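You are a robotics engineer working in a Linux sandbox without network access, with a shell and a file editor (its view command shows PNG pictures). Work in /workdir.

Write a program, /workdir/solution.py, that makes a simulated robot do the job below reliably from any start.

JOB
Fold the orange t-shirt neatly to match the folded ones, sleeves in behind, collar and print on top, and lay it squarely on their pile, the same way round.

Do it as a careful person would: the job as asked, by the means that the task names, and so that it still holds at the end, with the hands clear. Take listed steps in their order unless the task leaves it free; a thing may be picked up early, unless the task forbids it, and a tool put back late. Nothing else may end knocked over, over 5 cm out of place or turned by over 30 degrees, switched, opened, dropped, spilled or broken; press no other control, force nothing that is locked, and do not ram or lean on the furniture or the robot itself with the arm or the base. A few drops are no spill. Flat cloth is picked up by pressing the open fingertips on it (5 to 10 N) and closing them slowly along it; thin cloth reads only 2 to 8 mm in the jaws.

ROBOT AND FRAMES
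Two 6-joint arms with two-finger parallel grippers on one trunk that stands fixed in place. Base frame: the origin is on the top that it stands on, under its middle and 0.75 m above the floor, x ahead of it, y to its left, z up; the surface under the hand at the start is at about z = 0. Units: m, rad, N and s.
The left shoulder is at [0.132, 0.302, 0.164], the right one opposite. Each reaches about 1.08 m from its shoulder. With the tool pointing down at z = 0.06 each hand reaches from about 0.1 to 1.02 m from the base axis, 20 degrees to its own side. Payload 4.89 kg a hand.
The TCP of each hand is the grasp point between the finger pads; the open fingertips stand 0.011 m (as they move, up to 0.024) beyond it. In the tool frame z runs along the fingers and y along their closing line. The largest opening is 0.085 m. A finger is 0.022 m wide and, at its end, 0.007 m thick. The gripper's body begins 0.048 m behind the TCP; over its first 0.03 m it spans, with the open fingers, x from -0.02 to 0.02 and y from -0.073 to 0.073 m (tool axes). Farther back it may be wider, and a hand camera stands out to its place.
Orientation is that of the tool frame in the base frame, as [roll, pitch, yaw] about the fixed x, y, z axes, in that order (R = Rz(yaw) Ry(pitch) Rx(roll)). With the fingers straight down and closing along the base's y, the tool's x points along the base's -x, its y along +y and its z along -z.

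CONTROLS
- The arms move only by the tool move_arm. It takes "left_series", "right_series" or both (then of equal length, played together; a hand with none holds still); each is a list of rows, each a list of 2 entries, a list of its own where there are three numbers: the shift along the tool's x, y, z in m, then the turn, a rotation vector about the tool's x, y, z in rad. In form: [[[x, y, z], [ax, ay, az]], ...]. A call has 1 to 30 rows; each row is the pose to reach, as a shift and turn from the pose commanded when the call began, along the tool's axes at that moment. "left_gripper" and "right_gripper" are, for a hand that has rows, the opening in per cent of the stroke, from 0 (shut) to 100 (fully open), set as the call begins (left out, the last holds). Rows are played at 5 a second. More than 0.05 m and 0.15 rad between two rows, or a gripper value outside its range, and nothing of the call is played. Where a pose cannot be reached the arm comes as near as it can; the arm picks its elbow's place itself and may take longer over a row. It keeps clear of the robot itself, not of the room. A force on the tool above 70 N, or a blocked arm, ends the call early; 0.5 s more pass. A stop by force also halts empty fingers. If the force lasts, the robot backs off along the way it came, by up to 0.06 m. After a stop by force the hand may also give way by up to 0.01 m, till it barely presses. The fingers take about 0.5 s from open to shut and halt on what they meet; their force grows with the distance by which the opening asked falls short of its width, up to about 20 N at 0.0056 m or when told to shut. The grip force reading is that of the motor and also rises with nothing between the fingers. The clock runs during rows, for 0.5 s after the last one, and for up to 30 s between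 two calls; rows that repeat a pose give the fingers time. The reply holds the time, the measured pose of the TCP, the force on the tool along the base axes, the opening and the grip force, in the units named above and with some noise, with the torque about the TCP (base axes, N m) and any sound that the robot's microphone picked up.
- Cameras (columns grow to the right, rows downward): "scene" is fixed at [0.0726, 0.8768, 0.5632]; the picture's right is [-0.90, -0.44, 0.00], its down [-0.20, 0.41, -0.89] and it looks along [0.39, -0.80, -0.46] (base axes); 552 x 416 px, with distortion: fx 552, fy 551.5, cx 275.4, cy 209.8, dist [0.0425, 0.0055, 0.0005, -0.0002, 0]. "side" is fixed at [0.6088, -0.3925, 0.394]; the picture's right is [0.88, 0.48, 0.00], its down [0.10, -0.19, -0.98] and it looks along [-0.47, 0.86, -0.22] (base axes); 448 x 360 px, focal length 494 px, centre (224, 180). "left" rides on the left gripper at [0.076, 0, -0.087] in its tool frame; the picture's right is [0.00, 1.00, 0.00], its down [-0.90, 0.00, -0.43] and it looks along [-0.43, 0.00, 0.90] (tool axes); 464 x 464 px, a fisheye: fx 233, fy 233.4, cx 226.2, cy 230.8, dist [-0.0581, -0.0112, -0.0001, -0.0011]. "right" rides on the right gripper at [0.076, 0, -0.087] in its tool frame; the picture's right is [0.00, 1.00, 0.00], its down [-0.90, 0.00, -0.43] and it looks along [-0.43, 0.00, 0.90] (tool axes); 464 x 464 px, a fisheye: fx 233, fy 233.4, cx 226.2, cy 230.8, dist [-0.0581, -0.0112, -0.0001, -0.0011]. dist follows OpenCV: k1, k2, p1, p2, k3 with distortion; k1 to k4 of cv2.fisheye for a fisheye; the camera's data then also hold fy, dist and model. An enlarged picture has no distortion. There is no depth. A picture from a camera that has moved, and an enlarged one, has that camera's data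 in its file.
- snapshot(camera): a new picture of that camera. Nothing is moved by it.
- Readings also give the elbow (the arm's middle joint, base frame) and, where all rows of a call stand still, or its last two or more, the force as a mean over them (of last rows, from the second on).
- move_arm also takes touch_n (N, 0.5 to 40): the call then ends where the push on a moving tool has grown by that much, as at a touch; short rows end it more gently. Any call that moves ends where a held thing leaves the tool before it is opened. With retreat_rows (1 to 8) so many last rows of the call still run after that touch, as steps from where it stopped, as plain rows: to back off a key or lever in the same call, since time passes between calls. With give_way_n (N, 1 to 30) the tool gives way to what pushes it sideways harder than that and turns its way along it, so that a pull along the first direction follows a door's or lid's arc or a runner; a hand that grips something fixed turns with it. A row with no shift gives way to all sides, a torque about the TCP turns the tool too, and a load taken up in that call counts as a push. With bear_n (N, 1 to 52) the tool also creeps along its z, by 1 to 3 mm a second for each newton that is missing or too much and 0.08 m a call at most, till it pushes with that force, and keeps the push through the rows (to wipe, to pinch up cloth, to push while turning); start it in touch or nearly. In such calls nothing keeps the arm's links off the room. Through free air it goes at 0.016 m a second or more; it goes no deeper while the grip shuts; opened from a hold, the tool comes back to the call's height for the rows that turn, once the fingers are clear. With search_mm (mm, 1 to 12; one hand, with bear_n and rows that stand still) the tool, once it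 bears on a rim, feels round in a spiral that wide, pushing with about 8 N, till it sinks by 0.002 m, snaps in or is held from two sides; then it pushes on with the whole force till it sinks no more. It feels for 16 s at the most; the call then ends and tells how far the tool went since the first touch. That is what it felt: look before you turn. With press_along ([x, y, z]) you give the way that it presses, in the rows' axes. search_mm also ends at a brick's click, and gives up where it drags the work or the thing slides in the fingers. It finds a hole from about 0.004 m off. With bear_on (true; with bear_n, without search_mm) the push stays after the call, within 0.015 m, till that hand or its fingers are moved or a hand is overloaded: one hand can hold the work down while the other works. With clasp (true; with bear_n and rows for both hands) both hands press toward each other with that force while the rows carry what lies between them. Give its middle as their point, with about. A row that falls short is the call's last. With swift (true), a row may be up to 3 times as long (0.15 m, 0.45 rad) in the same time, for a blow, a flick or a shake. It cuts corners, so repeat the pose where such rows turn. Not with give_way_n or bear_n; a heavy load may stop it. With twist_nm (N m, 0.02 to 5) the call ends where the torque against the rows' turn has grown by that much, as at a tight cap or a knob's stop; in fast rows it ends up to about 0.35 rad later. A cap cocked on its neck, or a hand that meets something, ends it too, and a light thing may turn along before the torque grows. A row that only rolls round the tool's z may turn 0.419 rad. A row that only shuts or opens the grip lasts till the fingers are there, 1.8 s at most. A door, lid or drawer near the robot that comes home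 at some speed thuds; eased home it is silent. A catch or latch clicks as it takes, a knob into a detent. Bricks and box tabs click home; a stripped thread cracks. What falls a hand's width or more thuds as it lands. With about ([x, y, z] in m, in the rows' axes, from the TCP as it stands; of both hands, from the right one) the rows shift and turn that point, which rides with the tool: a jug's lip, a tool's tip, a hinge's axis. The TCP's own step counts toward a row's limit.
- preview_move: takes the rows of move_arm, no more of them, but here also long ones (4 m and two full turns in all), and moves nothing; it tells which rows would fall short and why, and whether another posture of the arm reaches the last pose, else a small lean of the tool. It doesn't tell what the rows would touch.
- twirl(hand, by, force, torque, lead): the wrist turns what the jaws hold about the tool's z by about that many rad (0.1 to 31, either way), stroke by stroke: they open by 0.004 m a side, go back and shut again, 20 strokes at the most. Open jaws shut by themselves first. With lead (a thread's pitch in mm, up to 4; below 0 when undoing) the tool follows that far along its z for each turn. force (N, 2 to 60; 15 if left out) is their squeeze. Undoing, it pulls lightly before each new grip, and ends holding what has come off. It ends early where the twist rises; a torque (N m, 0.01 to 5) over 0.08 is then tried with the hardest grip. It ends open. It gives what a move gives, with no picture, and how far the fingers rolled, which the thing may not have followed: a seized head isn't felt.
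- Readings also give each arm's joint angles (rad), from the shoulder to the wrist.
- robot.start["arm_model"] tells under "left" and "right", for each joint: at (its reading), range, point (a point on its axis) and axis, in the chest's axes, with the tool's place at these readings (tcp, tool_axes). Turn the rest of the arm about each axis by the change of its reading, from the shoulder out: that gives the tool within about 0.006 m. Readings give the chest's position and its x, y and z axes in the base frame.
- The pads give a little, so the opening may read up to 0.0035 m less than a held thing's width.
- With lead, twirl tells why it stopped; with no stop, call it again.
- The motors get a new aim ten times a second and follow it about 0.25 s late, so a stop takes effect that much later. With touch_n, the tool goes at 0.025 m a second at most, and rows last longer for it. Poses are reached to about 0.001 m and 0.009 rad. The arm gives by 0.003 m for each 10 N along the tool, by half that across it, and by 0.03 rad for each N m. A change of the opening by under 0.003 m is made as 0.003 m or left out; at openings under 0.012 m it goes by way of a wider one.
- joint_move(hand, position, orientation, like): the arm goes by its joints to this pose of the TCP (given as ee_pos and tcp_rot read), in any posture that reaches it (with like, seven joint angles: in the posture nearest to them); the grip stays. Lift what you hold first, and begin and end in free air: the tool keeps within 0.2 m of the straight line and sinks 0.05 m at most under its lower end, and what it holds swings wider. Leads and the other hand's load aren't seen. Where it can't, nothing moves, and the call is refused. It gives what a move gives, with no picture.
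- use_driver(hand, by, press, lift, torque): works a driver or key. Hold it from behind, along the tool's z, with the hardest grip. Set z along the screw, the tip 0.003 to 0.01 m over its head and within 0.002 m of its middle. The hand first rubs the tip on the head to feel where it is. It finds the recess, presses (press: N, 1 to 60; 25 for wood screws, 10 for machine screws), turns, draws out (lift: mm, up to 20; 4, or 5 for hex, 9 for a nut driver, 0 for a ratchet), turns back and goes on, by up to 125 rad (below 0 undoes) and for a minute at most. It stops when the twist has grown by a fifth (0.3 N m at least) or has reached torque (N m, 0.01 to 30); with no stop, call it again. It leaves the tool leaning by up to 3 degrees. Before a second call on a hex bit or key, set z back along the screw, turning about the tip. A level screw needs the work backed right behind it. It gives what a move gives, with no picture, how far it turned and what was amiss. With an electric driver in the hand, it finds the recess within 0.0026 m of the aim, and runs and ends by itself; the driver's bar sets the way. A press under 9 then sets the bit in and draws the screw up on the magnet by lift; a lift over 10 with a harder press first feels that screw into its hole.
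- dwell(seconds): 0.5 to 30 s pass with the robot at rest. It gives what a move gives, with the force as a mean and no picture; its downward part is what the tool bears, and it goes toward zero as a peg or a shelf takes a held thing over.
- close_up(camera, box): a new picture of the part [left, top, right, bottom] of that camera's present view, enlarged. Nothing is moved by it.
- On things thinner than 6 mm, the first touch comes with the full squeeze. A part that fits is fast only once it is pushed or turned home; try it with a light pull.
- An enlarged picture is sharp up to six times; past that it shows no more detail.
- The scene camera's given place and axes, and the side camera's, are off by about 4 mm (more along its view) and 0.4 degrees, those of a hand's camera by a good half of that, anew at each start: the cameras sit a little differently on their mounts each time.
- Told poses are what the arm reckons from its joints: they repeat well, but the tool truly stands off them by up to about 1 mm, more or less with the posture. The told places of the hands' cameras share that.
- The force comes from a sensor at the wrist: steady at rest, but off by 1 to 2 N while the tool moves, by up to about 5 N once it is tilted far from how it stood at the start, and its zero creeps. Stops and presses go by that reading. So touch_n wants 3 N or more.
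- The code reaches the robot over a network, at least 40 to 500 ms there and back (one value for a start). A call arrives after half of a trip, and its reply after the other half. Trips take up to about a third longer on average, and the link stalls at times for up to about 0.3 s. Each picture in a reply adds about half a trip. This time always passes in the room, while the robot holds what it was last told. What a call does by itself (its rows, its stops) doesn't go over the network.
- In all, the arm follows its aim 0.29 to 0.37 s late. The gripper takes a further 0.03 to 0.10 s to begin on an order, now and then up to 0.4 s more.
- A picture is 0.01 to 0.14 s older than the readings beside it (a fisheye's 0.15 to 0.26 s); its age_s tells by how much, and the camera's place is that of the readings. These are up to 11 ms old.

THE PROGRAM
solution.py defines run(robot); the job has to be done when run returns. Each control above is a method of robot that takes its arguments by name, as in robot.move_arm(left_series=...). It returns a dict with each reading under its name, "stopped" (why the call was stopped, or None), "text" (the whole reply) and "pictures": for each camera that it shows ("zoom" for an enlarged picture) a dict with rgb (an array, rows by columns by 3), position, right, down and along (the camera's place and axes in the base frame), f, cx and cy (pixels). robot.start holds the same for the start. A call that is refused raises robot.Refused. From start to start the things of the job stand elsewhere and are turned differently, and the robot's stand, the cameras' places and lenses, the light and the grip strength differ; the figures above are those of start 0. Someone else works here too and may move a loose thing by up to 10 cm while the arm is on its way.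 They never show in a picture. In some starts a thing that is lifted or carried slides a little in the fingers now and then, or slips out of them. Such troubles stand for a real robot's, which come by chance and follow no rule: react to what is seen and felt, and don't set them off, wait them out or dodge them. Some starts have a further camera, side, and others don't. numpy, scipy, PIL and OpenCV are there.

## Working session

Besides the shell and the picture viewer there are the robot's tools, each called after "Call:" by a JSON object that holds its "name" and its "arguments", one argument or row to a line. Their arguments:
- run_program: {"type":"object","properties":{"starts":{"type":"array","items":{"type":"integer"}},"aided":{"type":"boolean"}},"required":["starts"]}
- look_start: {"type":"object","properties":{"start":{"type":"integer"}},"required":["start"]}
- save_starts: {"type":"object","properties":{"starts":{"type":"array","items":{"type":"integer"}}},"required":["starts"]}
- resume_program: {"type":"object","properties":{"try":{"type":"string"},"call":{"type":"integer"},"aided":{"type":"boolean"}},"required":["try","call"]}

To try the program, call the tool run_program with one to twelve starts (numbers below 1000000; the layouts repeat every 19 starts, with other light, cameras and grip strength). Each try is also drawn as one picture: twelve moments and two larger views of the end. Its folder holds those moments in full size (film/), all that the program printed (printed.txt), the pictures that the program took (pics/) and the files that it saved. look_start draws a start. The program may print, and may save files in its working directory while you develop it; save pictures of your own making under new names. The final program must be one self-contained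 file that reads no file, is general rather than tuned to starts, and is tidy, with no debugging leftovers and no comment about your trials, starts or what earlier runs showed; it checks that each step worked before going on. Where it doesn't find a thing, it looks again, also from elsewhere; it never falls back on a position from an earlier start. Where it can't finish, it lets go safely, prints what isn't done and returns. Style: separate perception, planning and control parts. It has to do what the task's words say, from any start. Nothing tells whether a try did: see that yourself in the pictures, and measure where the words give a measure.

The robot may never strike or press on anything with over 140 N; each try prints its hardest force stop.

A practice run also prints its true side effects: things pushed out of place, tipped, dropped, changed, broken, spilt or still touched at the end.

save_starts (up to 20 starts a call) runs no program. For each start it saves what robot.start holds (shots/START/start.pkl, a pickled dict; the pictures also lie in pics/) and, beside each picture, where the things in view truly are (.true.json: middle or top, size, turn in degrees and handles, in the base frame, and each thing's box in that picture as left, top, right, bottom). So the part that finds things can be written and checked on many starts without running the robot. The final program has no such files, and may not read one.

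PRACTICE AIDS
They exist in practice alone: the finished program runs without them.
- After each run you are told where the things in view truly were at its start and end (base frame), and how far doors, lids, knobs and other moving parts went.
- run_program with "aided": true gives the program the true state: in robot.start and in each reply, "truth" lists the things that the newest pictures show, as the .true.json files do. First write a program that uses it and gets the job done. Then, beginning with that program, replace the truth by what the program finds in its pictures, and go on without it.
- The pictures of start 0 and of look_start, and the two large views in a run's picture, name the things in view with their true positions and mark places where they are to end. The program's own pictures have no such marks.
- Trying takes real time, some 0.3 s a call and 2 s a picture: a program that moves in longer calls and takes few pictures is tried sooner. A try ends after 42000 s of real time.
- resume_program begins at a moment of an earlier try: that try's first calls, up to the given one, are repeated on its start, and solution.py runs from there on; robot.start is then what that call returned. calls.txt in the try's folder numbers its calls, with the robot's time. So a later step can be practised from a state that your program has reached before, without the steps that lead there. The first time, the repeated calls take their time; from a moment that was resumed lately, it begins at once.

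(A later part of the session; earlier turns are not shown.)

```bash
cd /workdir; cat src/1_perception.py
```

```text
# ======================================================================================================
# Perception
# ======================================================================================================

CELL, MAP_CORNER, MAP_CELLS = 0.002, np.array([-0.55, -0.6]), 700
MAP = MAP_CORNER + CELL * np.dstack(np.meshgrid(np.arange(MAP_CELLS), np.arange(MAP_CELLS)))
FIELD_OF_VIEW = 1.03
FLAT, NEARLY_FLAT = 0.028, 0.05
POST_BALLS = np.concatenate([np.linspace((*first, radius), (*last, radius), count)
                             for (first, last, radius), count in zip(POST, (50, 1, 5, 1))])


def sample(image, points):
    """The values of a map at these places."""
    cells = (points - MAP_CORNER) / CELL
    return ndimage.map_coordinates(image, [cells[..., 1], cells[..., 0]], order=1, mode="nearest")


def morph(mask, operation, radius):
    kernel = cv2.getStructuringElement(cv2.MORPH_ELLIPSE, (2 * round(radius / CELL) + 1,) * 2)
    return cv2.morphologyEx(mask.astype(np.uint8), operation, kernel).astype(bool)


def distance_from(mask):
    """A map of the distance from a region, negative inside it."""
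    outside, inside = (cv2.distanceTransform(part.astype(np.uint8), cv2.DIST_L2, 5) for part in (~mask, mask))
    return CELL * np.where(mask, 0.5 - inside, outside - 0.5)


def box_distance(local, size):
    excess = np.abs(local) - size / 2
    return length(np.maximum(excess, 0)) + np.minimum(excess.max(-1), 0)


def hidden(camera, points, balls, radii):
    """Which points lie behind a ball as the camera sees them."""
    rays, offsets = points - camera[..., None, :], balls - camera[..., None, :]
    along = (rays / length(rays)[..., None]) @ np.swapaxes(offsets, -1, -2)
    tangent = (offsets ** 2).sum(-1) - radii ** 2
    return (along > np.sqrt(np.where(tangent > 0, tangent, np.inf))[..., None, :]).any(-1)


class View:
    """A hand camera's picture, redrawn from straight above as a map of a level plane."""

    def __init__(self, picture, arms, height):
        camera, self.level = np.asarray(picture["position"]), height
        self.backdrop = camera[:2] + (MAP - camera[:2]) * camera[2] / (camera[2] - height)
        points = np.dstack([MAP, np.full(MAP.shape[:2], height)])
        axes = np.array([picture["right"], picture["down"], picture["along"]])
        x, y, z = np.moveaxis((points - camera) @ axes.T, -1, 0)
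        radius = np.hypot(x, y) + 1e-9
        angle = np.arctan2(radius, z)
        scale = angle * np.polyval([*picture["dist"][::-1], 1.0], angle ** 2) / radius
        column, row = picture["cx"] + picture["f"] * scale * x, picture["cy"] + picture["fy"] * scale * y
        rgb = cv2.GaussianBlur(picture["rgb"].astype(np.float32), (0, 0), 0.7)
        self.rgb = cv2.remap(rgb, column.astype(np.float32), row.astype(np.float32), cv2.INTER_LINEAR)
        self.redness = (self.rgb[..., 0] - self.rgb[..., 1]) / (self.rgb[..., 0] + self.rgb[..., 1] + 10)

        balls = np.concatenate([*arms, POST_BALLS[:, :3]])
        radii = 1.08 * np.concatenate([BALL_RADII, BALL_RADII, POST_BALLS[:, 3]])
        covered = hidden(camera, points[2::4, 2::4].reshape(-1, 3), balls, radii).reshape(MAP_CELLS // 4, -1)
        in_picture = (np.minimum(column, row) > 0) & (column < rgb.shape[1] - 1) & (row < rgb.shape[0] - 1)
        self.seen = (angle < FIELD_OF_VIEW) & in_picture & ~covered.repeat(4, 0).repeat(4, 1)


class Table:
    """The table's edges, each as (outward direction, distance from the origin, whether a sill adjoins it)."""

    def __init__(self, edges):
        self.edges = edges

    def inside(self, points, sill=0.0):
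        depths = [edge + sill * has_sill - points @ outward for outward, edge, has_sill in self.edges]
        return np.min(depths + [np.ones(points.shape[:-1])], axis=0)

    def drawn_in(self, place, margin):
        for outward, edge, _ in self.edges:
            place = place - outward * shortfall(edge - place @ outward, margin)
        return place

    def window_gap(self, points):
        low, high = HANDLE_HEIGHTS
        off_handle = np.maximum(low - points[..., 2], points[..., 2] - high)
        setback = np.interp(off_handle, (0.0, 0.06), (HANDLE_SETBACK, WINDOW_SETBACK))
        gaps = [edge + setback - points[..., :2] @ outward for outward, edge, has_sill in self.edges if has_sill]
        return np.min(gaps + [np.ones(points.shape[:-1])], axis=0)


def table_direction(views):
    """The direction of the longest straight line on which the table's grey gives way to the floor's brown."""
    places, normals = [], []
    for view in views:
        floor = cv2.GaussianBlur(np.clip(view.redness, 0.05, 0.18), (0, 0), 2.5)
        slope = np.dstack(np.gradient(floor)[::-1])
        edge = (length(slope) > 0.012) & morph(view.seen, cv2.MORPH_ERODE, 0.012)
        places.append(MAP[edge])
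        normals.append(heading(slope[edge]))
    places, normals = np.concatenate(places), np.concatenate(normals)

    def support(angle):
        offsets = places[np.abs(wrap(normals - angle)) < 0.2] @ unit(angle)
        return (np.histogram(offsets, np.arange(0.0, 1.0, 0.004))[0].astype(float) ** 2).sum()

    return max(np.radians(np.arange(0, 360, 0.5)), key=support)


def find_edge(views, angle):
    """The nearest long, straight edge of the table in this direction, or None. The floor is redder than the
    table; the sill is brighter and less green, which tells its edge from that of a patch of sunlight."""
    distances, across = np.arange(0.06, 0.95, CELL), np.arange(-0.8, 0.8, 0.005)
    points = turned(np.dstack(np.meshgrid(distances, across)), angle)
    on_map = (np.abs(points - MAP.mean((0, 1))) < CELL * MAP_CELLS / 2).all(-1)
    floor, sill = False, False
    for view in views:
        red, green, blue = np.log(cv2.GaussianBlur(view.rgb, (0, 0), 1.5) + 6).transpose(2, 0, 1)
        values = np.array([sample(image, points) for image in (view.redness, green, green - (red + blue) / 2)])
        seen = on_map & (sample(view.seen.astype(np.float32), points) > 0.99)
        usable = np.roll(seen, -4, -1) & np.roll(seen & (values[0] < 0.09), 4, -1)
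        steps = usable * (np.roll(values, -4, -1) - np.roll(values, 4, -1))
        redder, brighter, greener = ndimage.uniform_filter1d(steps, 16, axis=1)
        floor = floor | (usable & (redder > 0.07) & (brighter < 0))
        sill = sill | (usable & (brighter > 0.15) & (greener < -0.008))
    floor, sill = (ndimage.grey_opening(ndimage.grey_closing(votes, (9, 1)), (40, 1), mode="constant").sum(0)
                   for votes in (floor, sill))
    support = np.maximum(floor, sill)
    if support.max() < 64:
        return None
    first = np.argmax(support >= 64)
    near = slice(max(first - 4, 0), first + 12)
    weight = np.maximum(support[near] - 0.5 * support[near].max(), 0)
    return unit(angle), np.average(distances[near], weights=weight), bool(sill[near].max() > floor[near].max())


def find_table(views):
    direction = table_direction(views)
    edges = [find_edge(views, direction + quarter * QUARTER) for quarter in range(4)]
    return Table([edge for edge in edges if edge is not None])


class Cloth:
    """One connected piece of orange cloth in a view, with the white print that shows on it."""

    def __init__(self, contour, pale, view):
        self.mask = cv2.fillPoly(np.zeros(pale.shape, np.uint8), [contour], 1).astype(bool)
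        self.seen, self.level = view.seen, view.level
        self.outline = MAP_CORNER + CELL * contour[:, 0]
        self.centre = MAP[self.mask].mean(0)
        self.area = self.mask.sum() * CELL ** 2
        self.span = 2 * CELL * cv2.minEnclosingCircle(contour)[1]
        self.unseen = 1 - view.seen[morph(self.mask, cv2.MORPH_DILATE, 0.006) & ~self.mask].mean()
        self.white = MAP[morph(self.mask, cv2.MORPH_ERODE, 0.006) & pale & view.seen]

    def farthest(self, angle):
        return self.outline[np.argmax(self.outline @ unit(angle))]

    def surroundings(self, margin):
        return np.array([self.farthest(angle) + margin * unit(angle) for angle in np.arange(16) * np.pi / 8])


def redder_than_table(view, table):
    grey = view.redness[view.seen & (table.inside(view.backdrop) > 0) & (view.redness < 0.12)]
    return view.redness - (np.median(grey) if len(grey) else 0.0)


def cloth_colours(view, table):
    """Where the view shows orange cloth on the table or its sill, with its sheen and glare, and where the view is
    pale. Light bleaches the cloth, so bright places need less redness."""
    on_top, on_top_or_sill = (view.seen & (table.inside(view.backdrop, sill) > 0.004) for sill in (0.0, 0.1))
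    red, redness = view.rgb[..., 0], redder_than_table(view, table)
    pale = redness < np.interp(red, (228, 252), (0.19, 0.07))
    bright = np.percentile(np.append(red[on_top & (redness > 0.19)], 255), 80)
    sheen = redness > np.interp(red / bright, (0.85, 1.0), (0.19, 0.09))
    orange = (sheen | ~pale) & (on_top | (on_top_or_sill & (redness > 0.14)))
    glare = ndimage.label((red > max(235, 0.96 * red.max())) & ~orange)[0]
    orange |= (glare > 0) & ~np.isin(glare, glare[distance_from(orange) > 0.06])
    return morph(morph(orange, cv2.MORPH_CLOSE, 0.008), cv2.MORPH_OPEN, 0.004), pale


def find_cloths(view, table, without=None):
    mask, pale = cloth_colours(view, table)
    if without is not None:
        mask &= box_distance(without.frame.to_local(MAP), without.size) > 0.01
    contours = cv2.findContours(mask.astype(np.uint8), cv2.RETR_EXTERNAL, cv2.CHAIN_APPROX_NONE)[0]
    return [Cloth(contour, pale, view) for contour in contours if cv2.contourArea(contour) * CELL ** 2 > 0.012]


def find_clutter(views, table, cloths):
    """A map of the red and green things on the table other than the cloths."""
    clutter = np.zeros(MAP.shape[:2], bool)
    for view in views:
        red_or_green = np.abs(redder_than_table(view, table)) > 0.1
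        clutter |= red_or_green & morph(view.seen, cv2.MORPH_ERODE, 0.02) & (table.inside(MAP) > 0.03)
    for cloth in cloths:
        clutter &= distance_from(cloth.mask) > 0.04
    return clutter


def has_moved(cloth, view, table, place):
    """Whether the cloth's edge around a place is no longer where it was."""
    around = view.seen & cloth.seen & (length(MAP - place) < 0.07)
    changed = around & (cloth_colours(view, table)[0] != cloth.mask)
    return morph(changed, cv2.MORPH_OPEN, 0.012).any()


def fit_packet(cloth, expected=None):
    """The rectangle that a folded shirt makes, or None. Where no heading is expected, its collar is taken to
    be on the short side away from its print."""
    _, size, degrees = cv2.minAreaRect((1000 * cloth.outline).astype(np.float32))
    angles = np.radians(degrees) + QUARTER * np.arange(4)
    if len(cloth.white) * CELL ** 2 < 0.0015:
        return None
    if expected is None:
        angles, expected = angles[int(size[1] > size[0])::2], heading(cloth.centre - cloth.white.mean(0))
    guess = [*cloth.centre, angles[np.argmax(np.cos(angles - expected))], *PACKET_SIZE]
    fit = optimize.least_squares(lambda box: box_distance(Frame(box[:2], box[2]).to_local(cloth.outline), box[3:]),
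                                 guess, loss="soft_l1", f_scale=0.002)
    if np.median(np.abs(fit.fun)) > 0.004 or np.abs(fit.x[3:] - PACKET_SIZE).max() > 0.04:
        return None
    return Packet(Frame(fit.x[:2], wrap(fit.x[2])), fit.x[3:])


def find_cuff(heap):
    """The middle of a heap, and the direction in which a cuff sticks out of its bulk."""
    bulk = morph(heap.mask, cv2.MORPH_OPEN, 0.056)
    if not bulk.any():
        return heap.centre, 0.0
    middle, beyond = MAP[bulk].mean(0), np.maximum(distance_from(bulk)[heap.mask], 0)
    directions = heading(MAP[heap.mask] - middle)
    angles = np.radians(np.arange(0, 360, 2))
    weights = [beyond @ np.exp(-(wrap(directions - angle) / 0.35) ** 2) for angle in angles]
    return middle, angles[np.argmax(weights)]


def shirt_outline(folded):
    """Points on the outline of the shirt without its sleeves, with the given sides (+1, -1) folded in. While one
    side lies open, that one tells where the middle is, and the fold is left out."""
    points = []
    for side in (1, -1):
        lines = [((0.0, 0.0), (0.0, HEM_HALF)), BODY_SIDE, SHOULDER_LINE]
        if side in folded:
            lines = [((0.0, 0.0), (0.0, FOLD_LINE - 0.015)), (SHOULDER_LINE[0], (0.425, 0.07))]
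            lines += [((0.0, FOLD_LINE), (0.4, FOLD_LINE))] * (-side in folded)
        points += [np.linspace(a, b, round(length(np.subtract(b, a)) / 0.012)) * (1, side) for a, b in lines]
    return np.concatenate(points)


def fit_shirt(cloth, guess=None, folded=()):
    """The frame of the spread shirt, from its hem toward its collar, and how far the outline is off at worst."""
    distance, outline = distance_from(cloth.mask), shirt_outline(folded)
    angles = np.radians(np.arange(0, 360, 20)) if guess is None else [guess.angle]
    starts = [[*(cloth.centre - 0.225 * unit(angle)), angle] for angle in angles]
    starts += [] if guess is None else [[*guess.origin, guess.angle]]
    fits = [optimize.least_squares(lambda pose: sample(distance, Frame(pose[:2], pose[2]).to_base(outline)), start,
                                   loss="soft_l1", f_scale=0.004, x_scale=(1, 1, 5), diff_step=1e-4) for start in starts]
    best = min(fits, key=lambda fit: fit.cost)
    return Frame(best.x[:2], wrap(best.x[2])), np.percentile(np.abs(best.fun), 96)


def find_lie(cloth, expected):
    """The frame of a shirt that may lie any way round, and its misfit. A rumpled shirt looks much the same from
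    both ends, so the expected frame stands unless another fits well."""
    near, anywhere = fit_shirt(cloth, expected), fit_shirt(cloth)
    return anywhere if near[1] > NEARLY_FLAT or anywhere[1] < min(FLAT, near[1] - 0.002) else near


def is_face_up(cloth, frame):
    on_chest = box_distance(frame.to_local(cloth.white) - PRINT_MIDDLE, PRINT_SIZE) < 0
    return on_chest.sum() * CELL ** 2 > 0.0032


def hem_corners(cloth, frame):
    """The left and the right end of the spread shirt's hem."""
    return np.array([cloth.farthest(frame.angle + np.pi - side * QUARTER / 2) for side in (1, -1)])


def find_hem(cloth):
    """The two ends of a straight edge that is as long as the hem and square to its sides, or None.
    Seen from that edge into the cloth, the left end comes first."""
    if cloth.area < 0.068:
        return None
    run = np.concatenate([[0], np.cumsum(length(np.diff(cloth.outline, axis=0)))])
    outline = np.stack([np.interp(np.arange(0, run[-1], 0.004), run, axis) for axis in cloth.outline.T], axis=-1)
    if cv2.contourArea(outline.astype(np.float32), oriented=True) < 0:
        outline = outline[::-1]
    turn = wrap(heading(np.roll(outline, -12, 0) - outline) - heading(outline - np.roll(outline, 12, 0)))
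    corners = np.flatnonzero((turn == ndimage.maximum_filter1d(turn, 25, mode="wrap")) & (turn > 0.85))
    best, least = None, 0.075
    for first, last in zip(corners, np.roll(corners, -1)):
        chord = outline[last] - outline[first]
        frame = Frame(outline[first] + chord / 2, heading(chord) + QUARTER)
        local, count = frame.to_local(np.roll(outline, -first, 0)), (last - first) % len(outline)
        sides = local.take([-15, -30, count + 15, count + 30], axis=0, mode="wrap")
        square = np.array([(0.06, 1), (0.12, 1), (0.06, -1), (0.12, -1)]) * (1, length(chord) / 2)
        misfit = 0.6 * abs(length(chord) - 2 * HEM_HALF) + np.abs(local[:count + 1, 0]).max() + length(sides - square).mean()
        if misfit < least:
            best, least = outline[[first, last]], misfit
    return best


def side_edges(cloth, frame, side):
    """The hem's corner and the sleeve's end on one side of the spread shirt, in its frame."""
    outline = frame.to_local(cloth.outline)
    corner = outline[np.argmax(outline @ (-1, side))] + (0.012, 0.0)
    sleeve = outline[np.abs(outline[:, 0] - SLEEVE_MIDDLE) < 0.025]
    return [corner, sleeve[np.argmax(side * sleeve[:, 1])]]


def overhangs(cloth, frame, side):
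    """Where cloth sticks out beyond the fold line of one side: at most one place on each half, in its frame."""
    outline = frame.to_local(cloth.outline)
    beyond = outline[(side * outline[:, 1] > FOLD_LINE + 0.018) & (outline[:, 0] < 0.38)]
    if not len(beyond):
        return []
    farthest = beyond[np.argmax(side * beyond[:, 1])]
    others = beyond[np.abs(beyond[:, 0] - farthest[0]) > 0.2]
    return [farthest] + ([others[np.argmax(side * others[:, 1])]] if len(others) else [])


def shoulder_edges(cloth, frame):
    """The upper edge of the narrow-folded shirt on both sides of its collar, in its frame."""
    outline = frame.to_local(cloth.outline)
    return [(outline[np.abs(outline[:, 1] - across) < 0.004, 0].max(initial=0.38), across)
            for across in (SHOULDER_PINCH, -SHOULDER_PINCH)]
```

```bash
cd /workdir; cat src/2_planning.py
```

```text
# ======================================================================================================
# Planning
# ======================================================================================================

LEAST_GAP, WANTED_GAP, CRAMPED = 0.006, 0.04, 8.0
ROW_SHIFT, ROW_TURN = 0.046, 0.145
TRAVEL_HEIGHT, STANDBY_HEIGHT, PINCH_HEIGHT = 0.16, 0.42, 0.026
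LEANS = 0.1 * np.array([pair for pair in itertools.product(range(-5, 6), repeat=2) if np.hypot(*pair) < 5.2])
TRAILER, HANDOVER = 0.135, 0.33


@dataclass
class Room:
    """The table, the pile and a map of the distance from other things."""

    table: Table
    pile: Packet
    clutter: np.ndarray

    def free(self, points):
        """How far these places on the table are from the robot's feet and from other things."""
        post = [post_gap(np.insert(points, 2, z, axis=-1)) for z in (0.0, 0.095)]
        feet = [length(points - SHOULDER[hand][:2]) - BALL_RADII[0] for hand in HANDS]
        return np.min(post + feet + [sample(self.clutter, points)], axis=0)

    def off_pile(self, points):
        return box_distance(self.pile.frame.to_local(points), self.pile.size)


@dataclass
class Move:
    """What is to be done with the cloth. Each option has one track of poses for every place to be pinched, and
    costs by the reluctance more than the one before it. The openings are those for taking and for letting go."""

    options: list
    opening: float
    release: float
    reluctance: float = 0.5
    stretch: bool = False
    undo_on_slip: bool = False


@dataclass
class Carry:
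    """A move given to the hands. Their paths run from above the cloth onto it, and end with two poses off it."""

    paths: dict
    standby: dict
    cost: float
    gap: float


def grid(along, across):
    return np.array(list(itertools.product(along, across)), float)


def around(place, margin):
    return place + grid((-margin, margin), (-margin, margin))


def search(cost, guesses, spread, rounds=7, count=150):
    """The cheapest of many candidates that are scattered ever more closely round the best ones so far."""
    random, best = np.random.default_rng(0), np.asarray(guesses, float)
    for scale in np.geomspace(1.0, 0.12, rounds):
        parents = best[random.integers(len(best), size=count)]
        candidates = np.concatenate([best, parents + scale * np.asarray(spread) * random.normal(size=parents.shape)])
        costs = cost(candidates)
        best = candidates[np.argsort(costs)[:8]]
    return best[0], costs.min()


def subdivide(knots, rows=1):
    """Poses between these knots, at most so many rows of a call apart."""
    knots = np.asarray(knots, float)
    steps = np.diff(knots, axis=0)
    sizes = np.maximum(length(steps[..., :3]) / ROW_SHIFT, (np.abs(steps[..., 3]) + length(steps[..., 4:])) / ROW_TURN)
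    counts = np.ceil(sizes.reshape(len(steps), -1).max(-1) / rows + 1e-9).astype(int)
    return np.concatenate([knots[:1]] + [np.linspace(a, b, n + 1)[1:] for a, b, n in zip(knots, knots[1:], counts)])


def lifted(pose, height):
    return np.array([*pose[:2], max(pose[2], height), *pose[3:]])


def swing_to(hand, place):
    return heading(place - SHOULDER[hand][:2])


# ---------------------------------------- Room for the arms -------------------------------------------

def crowding(gap):
    return 300 * shortfall(gap, WANTED_GAP) ** 2 + 1e4 * shortfall(gap, WANTED_GAP / 2) ** 2


def arm_gap(hand, poses, table):
    """An arm's balls, and its least gap to the post, the window, its own links and its joints' limits."""
    balls, slack = arm_balls(hand, poses)
    arm = balls[..., ARM_BALLS, :]
    around = np.minimum(post_gap(arm) - BERTH_RADII[ARM_BALLS], table.window_gap(arm) - BALL_RADII[ARM_BALLS]).min(-1)
    own = ball_gap(balls[..., WRIST_BALLS, :], BERTH_RADII[WRIST_BALLS] + 0.007, balls[..., NEAR_BALLS, :], BERTH_RADII[NEAR_BALLS])
    return balls, np.min([slack, around, own], axis=0)


def arms_apart(balls, other_balls):
    return ball_gap(balls, BERTH_RADII, other_balls, BERTH_RADII)


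def both_gaps(poses, table):
    """The gaps of each arm and between them, for poses whose last axis but one runs over the hands."""
    (left, left_gap), (right, right_gap) = (arm_gap(hand, poses[..., i, :], table) for i, hand in enumerate(HANDS))
    return np.array([left_gap, right_gap, arms_apart(left, right)])


def plan_transit(start, goal, table):
    """Paths for both empty hands that stay above the cloth and clear of everything."""
    start, goal = (np.array([poses[hand] for hand in HANDS]) for poses in (start, {**start, **goal}))
    first, last = (np.array([lifted(pose, TRAVEL_HEIGHT) for pose in poses]) for poses in (start, goal))
    straight = np.linspace(first, last, 4)

    def cost(detours):
        knots = straight + np.pad(detours, ((0, 0), (1, 1), (0, 0), (0, 0)))
        poses = np.concatenate([np.linspace(knots[:, i], knots[:, i + 1], 6, axis=1)[:, 1:] for i in range(3)], axis=1)
        steps = np.diff(knots, axis=1)
        way = (length(steps[..., :3]) + 0.25 * length(steps[..., 3:])).sum((1, 2))
        awkward = 100 * shortfall(knots[..., 2], TRAVEL_HEIGHT) + 10 * shortfall(0.6, length(knots[..., 4:]))
        return crowding(both_gaps(poses, table)).sum((0, 2)) + 0.5 * way + awkward[:, 1:3].sum((1, 2))

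    detour = np.zeros((2, 2, 6))
    wanted = min(both_gaps(np.array([start, goal]), table).min(), WANTED_GAP) - 0.012
    for spread in (0.0, 0.5, 1.0, 1.5):
        if spread:
            detour = search(cost, [detour], spread * np.array([0.08, 0.08, 0.08, 0.3, 0.15, 0.15]), count=60)[0]
        knots = [start, first, *(straight[1:3] + detour), last, goal] if spread else [start, first, last, goal]
        rows = subdivide([knots[0]] + [b for a, b in zip(knots, knots[1:]) if b is goal or np.abs(b - a).max() > 0])
        if both_gaps(rows, table).min() > wanted:
            break
    paths = dict(zip(HANDS, rows.swapaxes(0, 1)))
    for hand, path in paths.items():
        off_window = (table.window_gap(arm_balls(hand, path)[0]) - BALL_RADII)[:, ARM_BALLS].min(-1)
        if off_window.min() < min(off_window[0] - 0.005, 0.0):
            raise Trouble("there is no free way for the arms")
    return paths


def plan_retreat(poses, table):
    """Poses near the present ones in which both arms have more room."""
    now = np.array([poses[hand] for hand in HANDS])

    def cost(shifts):
        return (crowding(both_gaps(now + shifts, table) - 0.02).sum(0) + 100 * (shifts ** 2).sum((1, 2))
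                + 100 * shortfall(shifts[..., 2], 0.0).sum(1))

    return dict(zip(HANDS, now + search(cost, [0 * now], (0.02, 0.02, 0.02, 0, 0, 0), rounds=4, count=60)[0]))


def camera_of(poses):
    axes = tool_axes(poses)
    return poses[..., :3] + axes @ CAMERA_PLACE, axes


def plan_standby(hand, pose, other_poses, table, watched=None):
    """A pose for the idle hand, out of the other's way and out of its sight of the watched points."""
    other_balls = arm_balls(OTHER[hand], other_poses)[0]

    def cost(poses):
        balls, gap = arm_gap(hand, poses, table)
        apart = arms_apart(balls[:, None], other_balls).min(-1) - 0.03
        beside = length(poses[:, None, :2] - other_poses[:, :2]).min(-1)
        total = crowding(gap - 0.01) + crowding(apart) + 10 * shortfall(beside, 0.28) ** 2
        if watched is not None:
            total += 10 * hidden(camera_of(other_poses)[0], watched, balls, BALL_RADII + 0.01).mean(-1)
        astray = shortfall(table.inside(poses[:, :2]), -0.15) + shortfall(poses[:, 0], 0.1)
        return total + 5 * astray + 0.2 * length(poses[:, :2] - pose[:2]) + 0.05 * np.abs(poses[:, 3] - pose[3])

    places = [pose[:2]] + [SHOULDER[hand][:2] + 0.4 * unit(angle) for angle in np.linspace(-1.2, 1.2, 7)]
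    guesses = [(*place, STANDBY_HEIGHT, pose[3], 0, 0) for place in places]
    return search(cost, guesses, (0.08, 0.08, 0, 0.6, 0, 0), rounds=4, count=60)[0]


def plan_view(places, poses, table, tried=()):
    """The hand that sees all these places best, and poses for it and the other. Tried poses are avoided."""
    points, middle = np.insert(places, 2, 0.0, axis=-1), (places.min(0) + places.max(0)) / 2

    def cost(hand, views):
        (camera, axes), (balls, gap) = camera_of(views), arm_gap(hand, views, table)
        rays = (points - camera[:, None]) @ axes
        off_axis = np.arccos(rays @ CAMERA_AXIS / length(rays) / length(CAMERA_AXIS))
        cut_off = shortfall(FIELD_OF_VIEW - 0.07, off_axis) + shortfall(0.5, np.arctan2(-rays[..., 0], rays[..., 2]))
        behind = hidden(camera, points, balls[:, :WRIST_BALLS.start], BALL_RADII[:WRIST_BALLS.start] + 0.008)
        behind |= hidden(camera, points, POST_BALLS[::2, :3], POST_BALLS[::2, 3] + 0.008)
        slant = length(camera[:, :2] - middle) / camera[:, 2]
        way = length(views[:, :3] - poses[hand][:3]) + 0.25 * np.abs(views[:, 3] - poses[hand][3])
        repeated = sum(shortfall(length(views[:, :2] - pose[:2]), 0.15) for pose in tried)
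        return (crowding(gap - 0.01) + 8 * cut_off.max(-1) + 6 * behind.mean(-1) + 3 * slant ** 2 + 8 * repeated
                + 3 * (camera[:, 2] - 0.4) ** 2 + 10 * shortfall(views[:, 2], 0.26) + 0.15 * way
                + 0.4 * (views[:, 4:] ** 2).sum(-1))

    choices = []
    for hand in HANDS:
        yaws = swing_to(hand, middle) + np.linspace(-2.4, 2.4, 13)
        guesses = [(*(middle + CAMERA_PLACE[0] * unit(yaw)), 0.38, yaw, 0, 0) for yaw in yaws]
        view, total = search(lambda views: cost(hand, views), guesses, (0.06, 0.06, 0.05, 0.3, 0.15, 0.15), count=200)
        choices.append((total, hand, view))
    _, hand, view = min(choices)
    return hand, {hand: view, OTHER[hand]: plan_standby(OTHER[hand], poses[OTHER[hand]], view[None], table, points)}


class Leaning:
    """The ways in which a hand may lean about its fingertips along a track. At the pinch both have to touch."""

    def __init__(self, hand, track, table, pinch=None):
        self.poses = np.repeat(track[:, None], len(LEANS), axis=1)
        leans = turned(LEANS, track[:, None, 3])
        self.poses[..., :2] += CLOSED_TIPS * leans
        self.poses[..., 4:] += leans
        self.balls, self.gaps = arm_gap(hand, self.poses, table)
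        self.costs = crowding(self.gaps) + 2 * (LEANS ** 2).sum(-1) + 10 * shortfall(0.65, length(self.poses[..., 4:]))
        if pinch is None:
            self.costs[0, LEANS.any(-1)] = np.inf
        else:
            self.costs[pinch] += np.where(LEANS[:, 1] == 0, 3 * LEANS[:, 0] ** 2, np.inf)

    def best(self, other_balls=None):
        """The cheapest run of leans beside the other arm: its poses, balls, cost and least gap."""
        apart = np.ones_like(self.gaps) if other_balls is None else arms_apart(self.balls, other_balls[:, None])
        costs, changes = self.costs + crowding(apart), 3 * ((LEANS[:, None] - LEANS) ** 2).sum(-1)
        totals = [costs[0]]
        for cost in costs[1:]:
            totals.append(cost + (totals[-1] + changes).min(-1))
        picks = [np.argmin(totals[-1])]
        for total in totals[-2::-1]:
            picks.insert(0, np.argmin(total + changes[picks[0]]))
        run = np.arange(len(picks)), picks
        return self.poses[run], self.balls[run], totals[-1].min(), min(self.gaps[run].min(), apart[run].min())


def lean_together(leanings):
    """A carry by one hand or by two that lean in turn to make room for each other."""
    runs = {hand: leaning.best() for hand, leaning in leanings.items()}
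    if len(runs) == 2 and arms_apart(runs["left"][1], runs["right"][1]).min() < WANTED_GAP:
        for hand in HANDS * 2:
            runs[hand] = leanings[hand].best(runs[OTHER[hand]][1])
    paths, _, costs, gaps = zip(*runs.values())
    return Carry(dict(zip(runs, paths)), {}, sum(costs), min(gaps))


def with_leaving(track):
    """A track with two more poses that draw the opened fingers forward and up out of the cloth."""
    last = track[-1]
    forward = unit(heading(last - track[-2]))
    out = last + (*(0.02 * forward), 0.04, 0, 0, 0)
    return np.vstack([track, out, lifted(out, out[2] + 0.06) * (1, 1, 1, 1, 0.5, 0.5)])


def carries_of(tracks, table):
    """Every way to share these tracks among the hands and to turn the hands on them."""
    leanings = {}
    for (index, track), hand in itertools.product(enumerate(tracks), HANDS):
        track = with_leaving(np.vstack([track[0] + (0, 0, 0.09, 0, 0, 0), track]))
        roll = np.mean(swing_to(hand, track[:, :2]) - track[:, 3]) / np.pi
        turns = [(0, 0, 0, np.pi * halves, 0, 0) for halves in (np.floor(roll), np.floor(roll) + 1)]
        leanings[index, hand] = [Leaning(hand, track + turn, table, pinch=1) for turn in turns]
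    return [lean_together(dict(zip(hands, choice))) for hands in itertools.permutations(HANDS, len(tracks))
            for choice in itertools.product(*(leanings[key] for key in enumerate(hands)))]


def best_carry(move, poses, table):
    """The option, the hands and their turns with which a move has the most room."""
    carries = []
    for rank, tracks in enumerate(move.options):
        for carry in carries_of(tracks, table):
            turning = sum(abs(path[0, 3] - poses[hand][3]) for hand, path in carry.paths.items())
            carry.cost += move.reluctance * rank + 0.03 * turning + (np.inf if carry.gap < LEAST_GAP else 0.0)
            carries.append(carry)
        if min(carry.cost for carry in carries) < move.reluctance * (rank + 1) + 1:
            break
    return min(carries, key=lambda carry: carry.cost)


def plan_carry(moves, poses, table):
    """The first of these moves that has ample room, or else the least cramped one, and its carry."""
    choices = []
    for move in moves:
        choices.append((move, best_carry(move, poses, table)))
        if choices[-1][1].cost < CRAMPED:
            break
    move, carry = min(choices, key=lambda choice: choice[1].cost)
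    if carry.cost == np.inf:
        raise Trouble("the arms have no room to handle the shirt where it lies")
    for hand in set(HANDS) - set(carry.paths):
        carry.standby[hand] = plan_standby(hand, poses[hand], carry.paths[OTHER[hand]][::2], table)
    return move, carry


def narrowed(paths, apart, table):
    """These paths of both hands, drawn together wherever they are farther apart than given."""
    middle, half = (paths["left"] + paths["right"]) / 2, (paths["left"] - paths["right"]) / 2
    half[:, :2] *= np.minimum(apart / 2 / length(half[:, :2]), 1.0)[:, None]
    return lean_together({hand: Leaning(hand, middle + SIDE[hand] * half, table) for hand in HANDS}).paths


# ---------------------------------------- What the cloth is to do -------------------------------------

def plan_lane(room):
    """Where the shirt is to be spread: a frame at its hem, pointing to its collar and on toward the pile."""
    pile = room.pile.frame
    entry = pile.to_base((0.25, 0.0))

    def cost(lanes):
        def at(along, across):
            return lanes[:, None, :2] + turned(grid(along, across), lanes[:, None, 2])

        swept = np.hstack([at(np.linspace(0.0, 0.37, 7), np.linspace(-0.21, 0.21, 7)), at((0.44,), np.linspace(-0.14, 0.14, 5))])
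        spans = np.hstack([length(at((0.0, 0.2, 0.42), (0.0,)) - SHOULDER[hand][:2]) for hand in HANDS])
        margins = (room.table.inside(at((0.0, 0.4), (-HEM_HALF, HEM_HALF))),
                   room.table.inside(at((0.27, 0.38), (-SLEEVE_END, SLEEVE_END)), sill=0.06),
                   room.free(swept) + 0.01, room.off_pile(swept), spans - 0.2, 0.84 - spans)
        least = np.array([margin.min(-1) for margin in margins])
        cramped = (400 * shortfall(least, 0.05) ** 2 + 5000 * shortfall(least, 0.015) ** 2).sum(0)
        onward = heading(entry - at((0.215,), (0.0,))[:, 0])
        bends = wrap(onward - lanes[:, 2]) ** 2 + wrap(pile.angle + np.pi - onward) ** 2
        return cramped + 0.4 * bends - 2.5 * np.minimum(np.abs(np.cos(lanes[:, 2])), 0.6)

    def folding_cost(lane):
        moves = [plan_half_fold(grid((0.42,), (SHOULDER_PINCH, -SHOULDER_PINCH)), lane)] + [
            plan_side_fold([(0.012, side * HEM_HALF), (SLEEVE_MIDDLE, side * SLEEVE_END)], lane, side, room.table) for side in (1, -1)]
        return sum(min(carry.cost for tracks in move.options[:2] for carry in carries_of(tracks, room.table)) for move in moves)

    places = grid(np.arange(0.1, 0.75, 0.03), np.arange(-0.5, 0.5, 0.03))
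    found = [search(cost, np.insert(places, 2, angle, axis=1), (0.02, 0.02, 0.03)) for angle in np.radians(np.arange(-180, 180, 10))]
    lanes = [(total, Frame(lane[:2], lane[2])) for lane, total in sorted(found, key=lambda pair: pair[1])[:8]]
    return min(lanes, key=lambda pair: pair[0] + 0.6 * folding_cost(pair[1]))[1]


def plan_draw_out(heap, lane):
    """Lift the heap by its middle and drag it along the lane, with the side of its cuff to the right."""
    middle, cuff = find_cuff(heap)
    turn = wrap(lane.angle - cuff + 0.84)
    way = [lane.pose(along, 0.0, z, QUARTER) for along, z in ((0.11, 0.36), (0.1, 0.29), (0.38, 0.06))]
    yaws = lane.angle + QUARTER - np.array([turn, turn - np.copysign(2 * np.pi, turn)])
    return Move([[subdivide([(*middle, 0.09, yaw, 0, 0), (*middle, 0.22, yaw, 0, 0), *way], rows=2)] for yaw in yaws], STROKE, 0.07)


def pair_tracks(left, right, lane, way, yaw):
    """Tracks for two pinches that are lifted and then carried abreast in the lane. Each knot of the way has
    the place of their middle, along and across, their height and their distance from it."""
    start, half = Frame((left + right) / 2, heading(right - left) + QUARTER), length(right - left) / 2
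    angle = start.angle + wrap(lane.angle - start.angle)
    knots = [(*start.to_base((along, 0.0)), z, start.angle, half, 0) for along, z in ((0.0, PINCH_HEIGHT), (0.03, 0.11))]
    knots += [(*lane.to_base((along, across)), z, angle, apart, 0) for along, across, z, apart in way]
    x, y, z, angle, half, zero = subdivide(knots, rows=2).T
    return [np.stack([x - side * half * np.sin(angle), y + side * half * np.cos(angle), z, angle + yaw, zero, zero], -1)
            for side in (1, -1)]


def plan_corner_lift(cloth, side, lane):
    """Lift the cloth by the two corners on the side that points this way, stretch it, and drag it along the lane
    so that its other face is up."""
    corners = [cloth.farthest(side + turn) for turn in (-QUARTER / 2, QUARTER / 2)]
    left, right = (corner + 0.018 * unit(heading(cloth.centre - corner)) for corner in corners)
    way = ((0.12, 0.48, length(right - left) / 2 + 0.015), (0.12, 0.48, 0.21), (0.0, 0.46, 0.21), (0.02, 0.41, 0.21),
           (0.22, 0.2, 0.19), (0.36, 0.06, 0.15))
    ways = [[(along, skew * (0.26 - along), z, half) for along, z, half in way] for skew in (0.0, 0.25, -0.25)]
    return Move([pair_tracks(left, right, lane, way, QUARTER) for way in ways], 0.05, 0.04, stretch=True)


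def plan_hem_lift(hem, lane):
    """Lift the shirt by the ends of its hem till it hangs free, and lay it down along the lane."""
    frame, half = Frame(hem.mean(0), heading(hem[1] - hem[0]) + QUARTER), length(hem[1] - hem[0]) / 2
    left, right = frame.to_base(grid((0.008,), (half - 0.018, 0.018 - half)))
    way = [(0.3, 0.42, 0.018), (0.37, 0.57, 0.018), *[(0.43, 0.56, 0.018)] * 4, (0.42, 0.44, 0.018), (0.048, 0.06, 0.018),
           (0.008, 0.032, 0.028)]
    way = [(along, 0.0, z, HEM_HALF - inset) for along, z, inset in way]
    return Move([pair_tracks(left, right, lane, way, 0.0)], 0.04, 0.03)


def plan_spreading(cloth, frame, lane):
    """Moves that may bring the shirt nearer to lying flat and face down in the lane, the most promising first.
    The frame is given where it lies nearly flat."""
    if cloth.span < HEAP_SPAN:
        return [plan_draw_out(cloth, lane)]
    hem, moves = find_hem(cloth) if frame is None else hem_corners(cloth, frame), []
    if hem is not None and np.cos(heading(hem[1] - hem[0]) + QUARTER - lane.angle) > -0.35:
        moves = [plan_hem_lift(hem, lane)]
        if frame is not None and is_face_up(cloth, frame):
            crosswise = {side: Frame(lane.to_base((0.21, 0.19 * side)), lane.angle - side * QUARTER) for side in (1, -1)}
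            moves = [plan_corner_lift(cloth, frame.angle + side * QUARTER, way) for side, way in crosswise.items()]
    moves += [plan_corner_lift(cloth, lane.angle + np.pi + turn, lane) for turn in (0.0, 0.7, -0.7)]
    return moves + [plan_draw_out(cloth, lane)]


def turn_choices(turns, count):
    """The ways to turn so many hands by these angles, the slightest first."""
    return sorted(itertools.product(turns, repeat=count), key=length)


def fold_track(first, last, yaw, rise, landing, rows):
    """An arc from one place to another on which the wrist comes to lead the fingers."""
    turn = np.linspace(0, np.pi, rows + 1)[:, None]
    share = (1 - np.cos(turn)) / 2
    z = PINCH_HEIGHT + share * (landing - PINCH_HEIGHT) + rise * np.sin(turn)
    return np.hstack([first + share * (last - first), z, yaw + 0 * z, 0.47 * turn / np.pi * unit(heading(last - first))])


def plan_side_fold(edges, frame, side, table):
    """Fold one side over its fold line by these places on its edge, given in the shirt's frame. Fingers that are
    turned to close across the flap gather it up, so they take it less far."""
    def track(edge, turn):
        first = table.drawn_in(frame.to_base(np.subtract(edge, (0.0, 0.011 * side))), 0.016)
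        along, across = frame.to_local(first)
        flap = max(side * across - FOLD_LINE, 0.01)
        last = frame.to_base((along, side * (FOLD_LINE - flap + min(0.05 * np.sin(turn) ** 2, flap))))
        return fold_track(first, last, frame.angle + turn, 0.8 * max(flap, 0.02), 0.036, 10)

    choices = turn_choices((0.0, -0.4, 0.4, QUARTER), len(edges))
    return Move([[track(edge, turn) for edge, turn in zip(edges, turns)] for turns in choices], 0.035, 0.03)


def plan_half_fold(shoulders, frame):
    """Bring the shoulders, given in the shirt's frame, over onto the hem. The outer fingertips are tipped down to
    the table, and the hands may be turned toward the corners."""
    def track(along, across, turn):
        side = np.sign(across)
        first, last = frame.to_base([(along - 0.012, across), (BODY_LENGTH + 0.007 - along, across + 0.006 * side)])
        poses = fold_track(first, last, frame.angle + QUARTER + side * turn, 0.09, 0.048, 18)
        poses[:, 4:] += np.outer(np.linspace(0.12, 0.0, len(poses)), unit(frame.angle + side * turn))
        return poses

    choices = turn_choices((0.0, 0.4, -0.35, 0.8), 2)
    options = [[track(*shoulder, turn) for shoulder, turn in zip(shoulders, turns)] for turns in choices]
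    return Move(options, 0.04, 0.06, reluctance=0.25, undo_on_slip=True)


def tow_course(packet, room):
    """Places and headings for a hand that draws the packet by its fold onto the pile. The packet follows like a
    trailer and skids sideways as little as it can. On a short way it lags, so it is steered further round."""
    pile = room.pile
    first, start = packet.frame.angle + np.pi, packet.frame.to_base((0.008 - packet.size[0] / 2, 0.0))
    turn, goal = wrap(pile.frame.angle - packet.frame.angle), pile.frame.to_base((0.02 - pile.size[0] / 2, 0.0))
    direct = length(goal - start)
    last = first + turn * np.interp(direct, (0.3, 0.45), (1.14, 1.02))
    shares, body = np.linspace(0, 1, 31), grid((-0.02, -0.11, -0.21), (-0.09, 0.09))

    def course(numbers):
        angles = np.interp(shares, np.linspace(0, 1, len(numbers) + 1), [first, *numbers[1:], last])
        rolled = np.cumsum(unit((angles[1:] + angles[:-1]) / 2), axis=0) * numbers[0] / (len(shares) - 1)
        places = start + np.vstack([(0, 0), rolled]) + TRAILER * (unit(angles) - unit(first))
        return places + np.outer(shares, goal - places[-1]), angles, goal - places[-1]

    def faults(numbers):
        places, angles, skid = course(numbers)
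        outline, remaining = places[:, None] + turned(body, angles[:, None]), length(places - goal)
        lined_up = np.interp(remaining, (0.1, 0.22, 0.36), (1.0, 0.5, 0.0))
        margins = (room.free(outline) - 0.015, room.table.inside(outline) - 0.01, room.free(places)[:, None] - 0.1,
                   room.off_pile(outline) * np.interp(remaining, (0.35, 0.45), (0.0, 1.0))[:, None])
        return np.concatenate([60 * skid, 2 * np.diff(angles) / np.sqrt(numbers[0]), [numbers[0]],
                               5 * lined_up * (angles - last), *(25 * shortfall(margin, 0.0).ravel() for margin in margins)])

    across = first + wrap(heading(pile.frame.to_base((0.3, 0.0)) - start) - first)
    guess = [direct, *np.interp(np.arange(1, 10), (0, 3, 6, 10), (first, across if direct > 0.45 else first, last, last))]
    limits = [0.5 * direct] + [-np.inf] * 9, [1.6 * direct] + [np.inf] * 9
    return course(optimize.least_squares(faults, guess, bounds=limits, max_nfev=60).x)[:2]


def plan_tow(packet, room):
    """Slide the packet along the table and up onto the pile. Where that is cramped for one hand, stop short of
    the pile for the other to take over."""
    places, angles = tow_course(packet, room)
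    way = np.concatenate([[0], np.cumsum(length(np.diff(places, axis=0)))])
    options = []
    for end in [way[-1]] + [way[-1] - HANDOVER] * int(way[-1] > HANDOVER + 0.15):
        steps = np.linspace(0, end, round(end / 0.03) + 1)
        x, y, yaw = (np.interp(steps, way, values) for values in (*places.T, angles + QUARTER))
        z = np.interp(way[-1] - steps, (0.0, 0.04, 0.12, 0.235, 0.32), (0.085, 0.105, 0.12, 0.115, 0.045))
        options.append([np.stack([x, y, np.minimum(z, PINCH_HEIGHT + 0.9 * steps), yaw, 0 * z, 0 * z], axis=-1)])
    return Move(options, 0.05, 0.05, reluctance=3.5)
```

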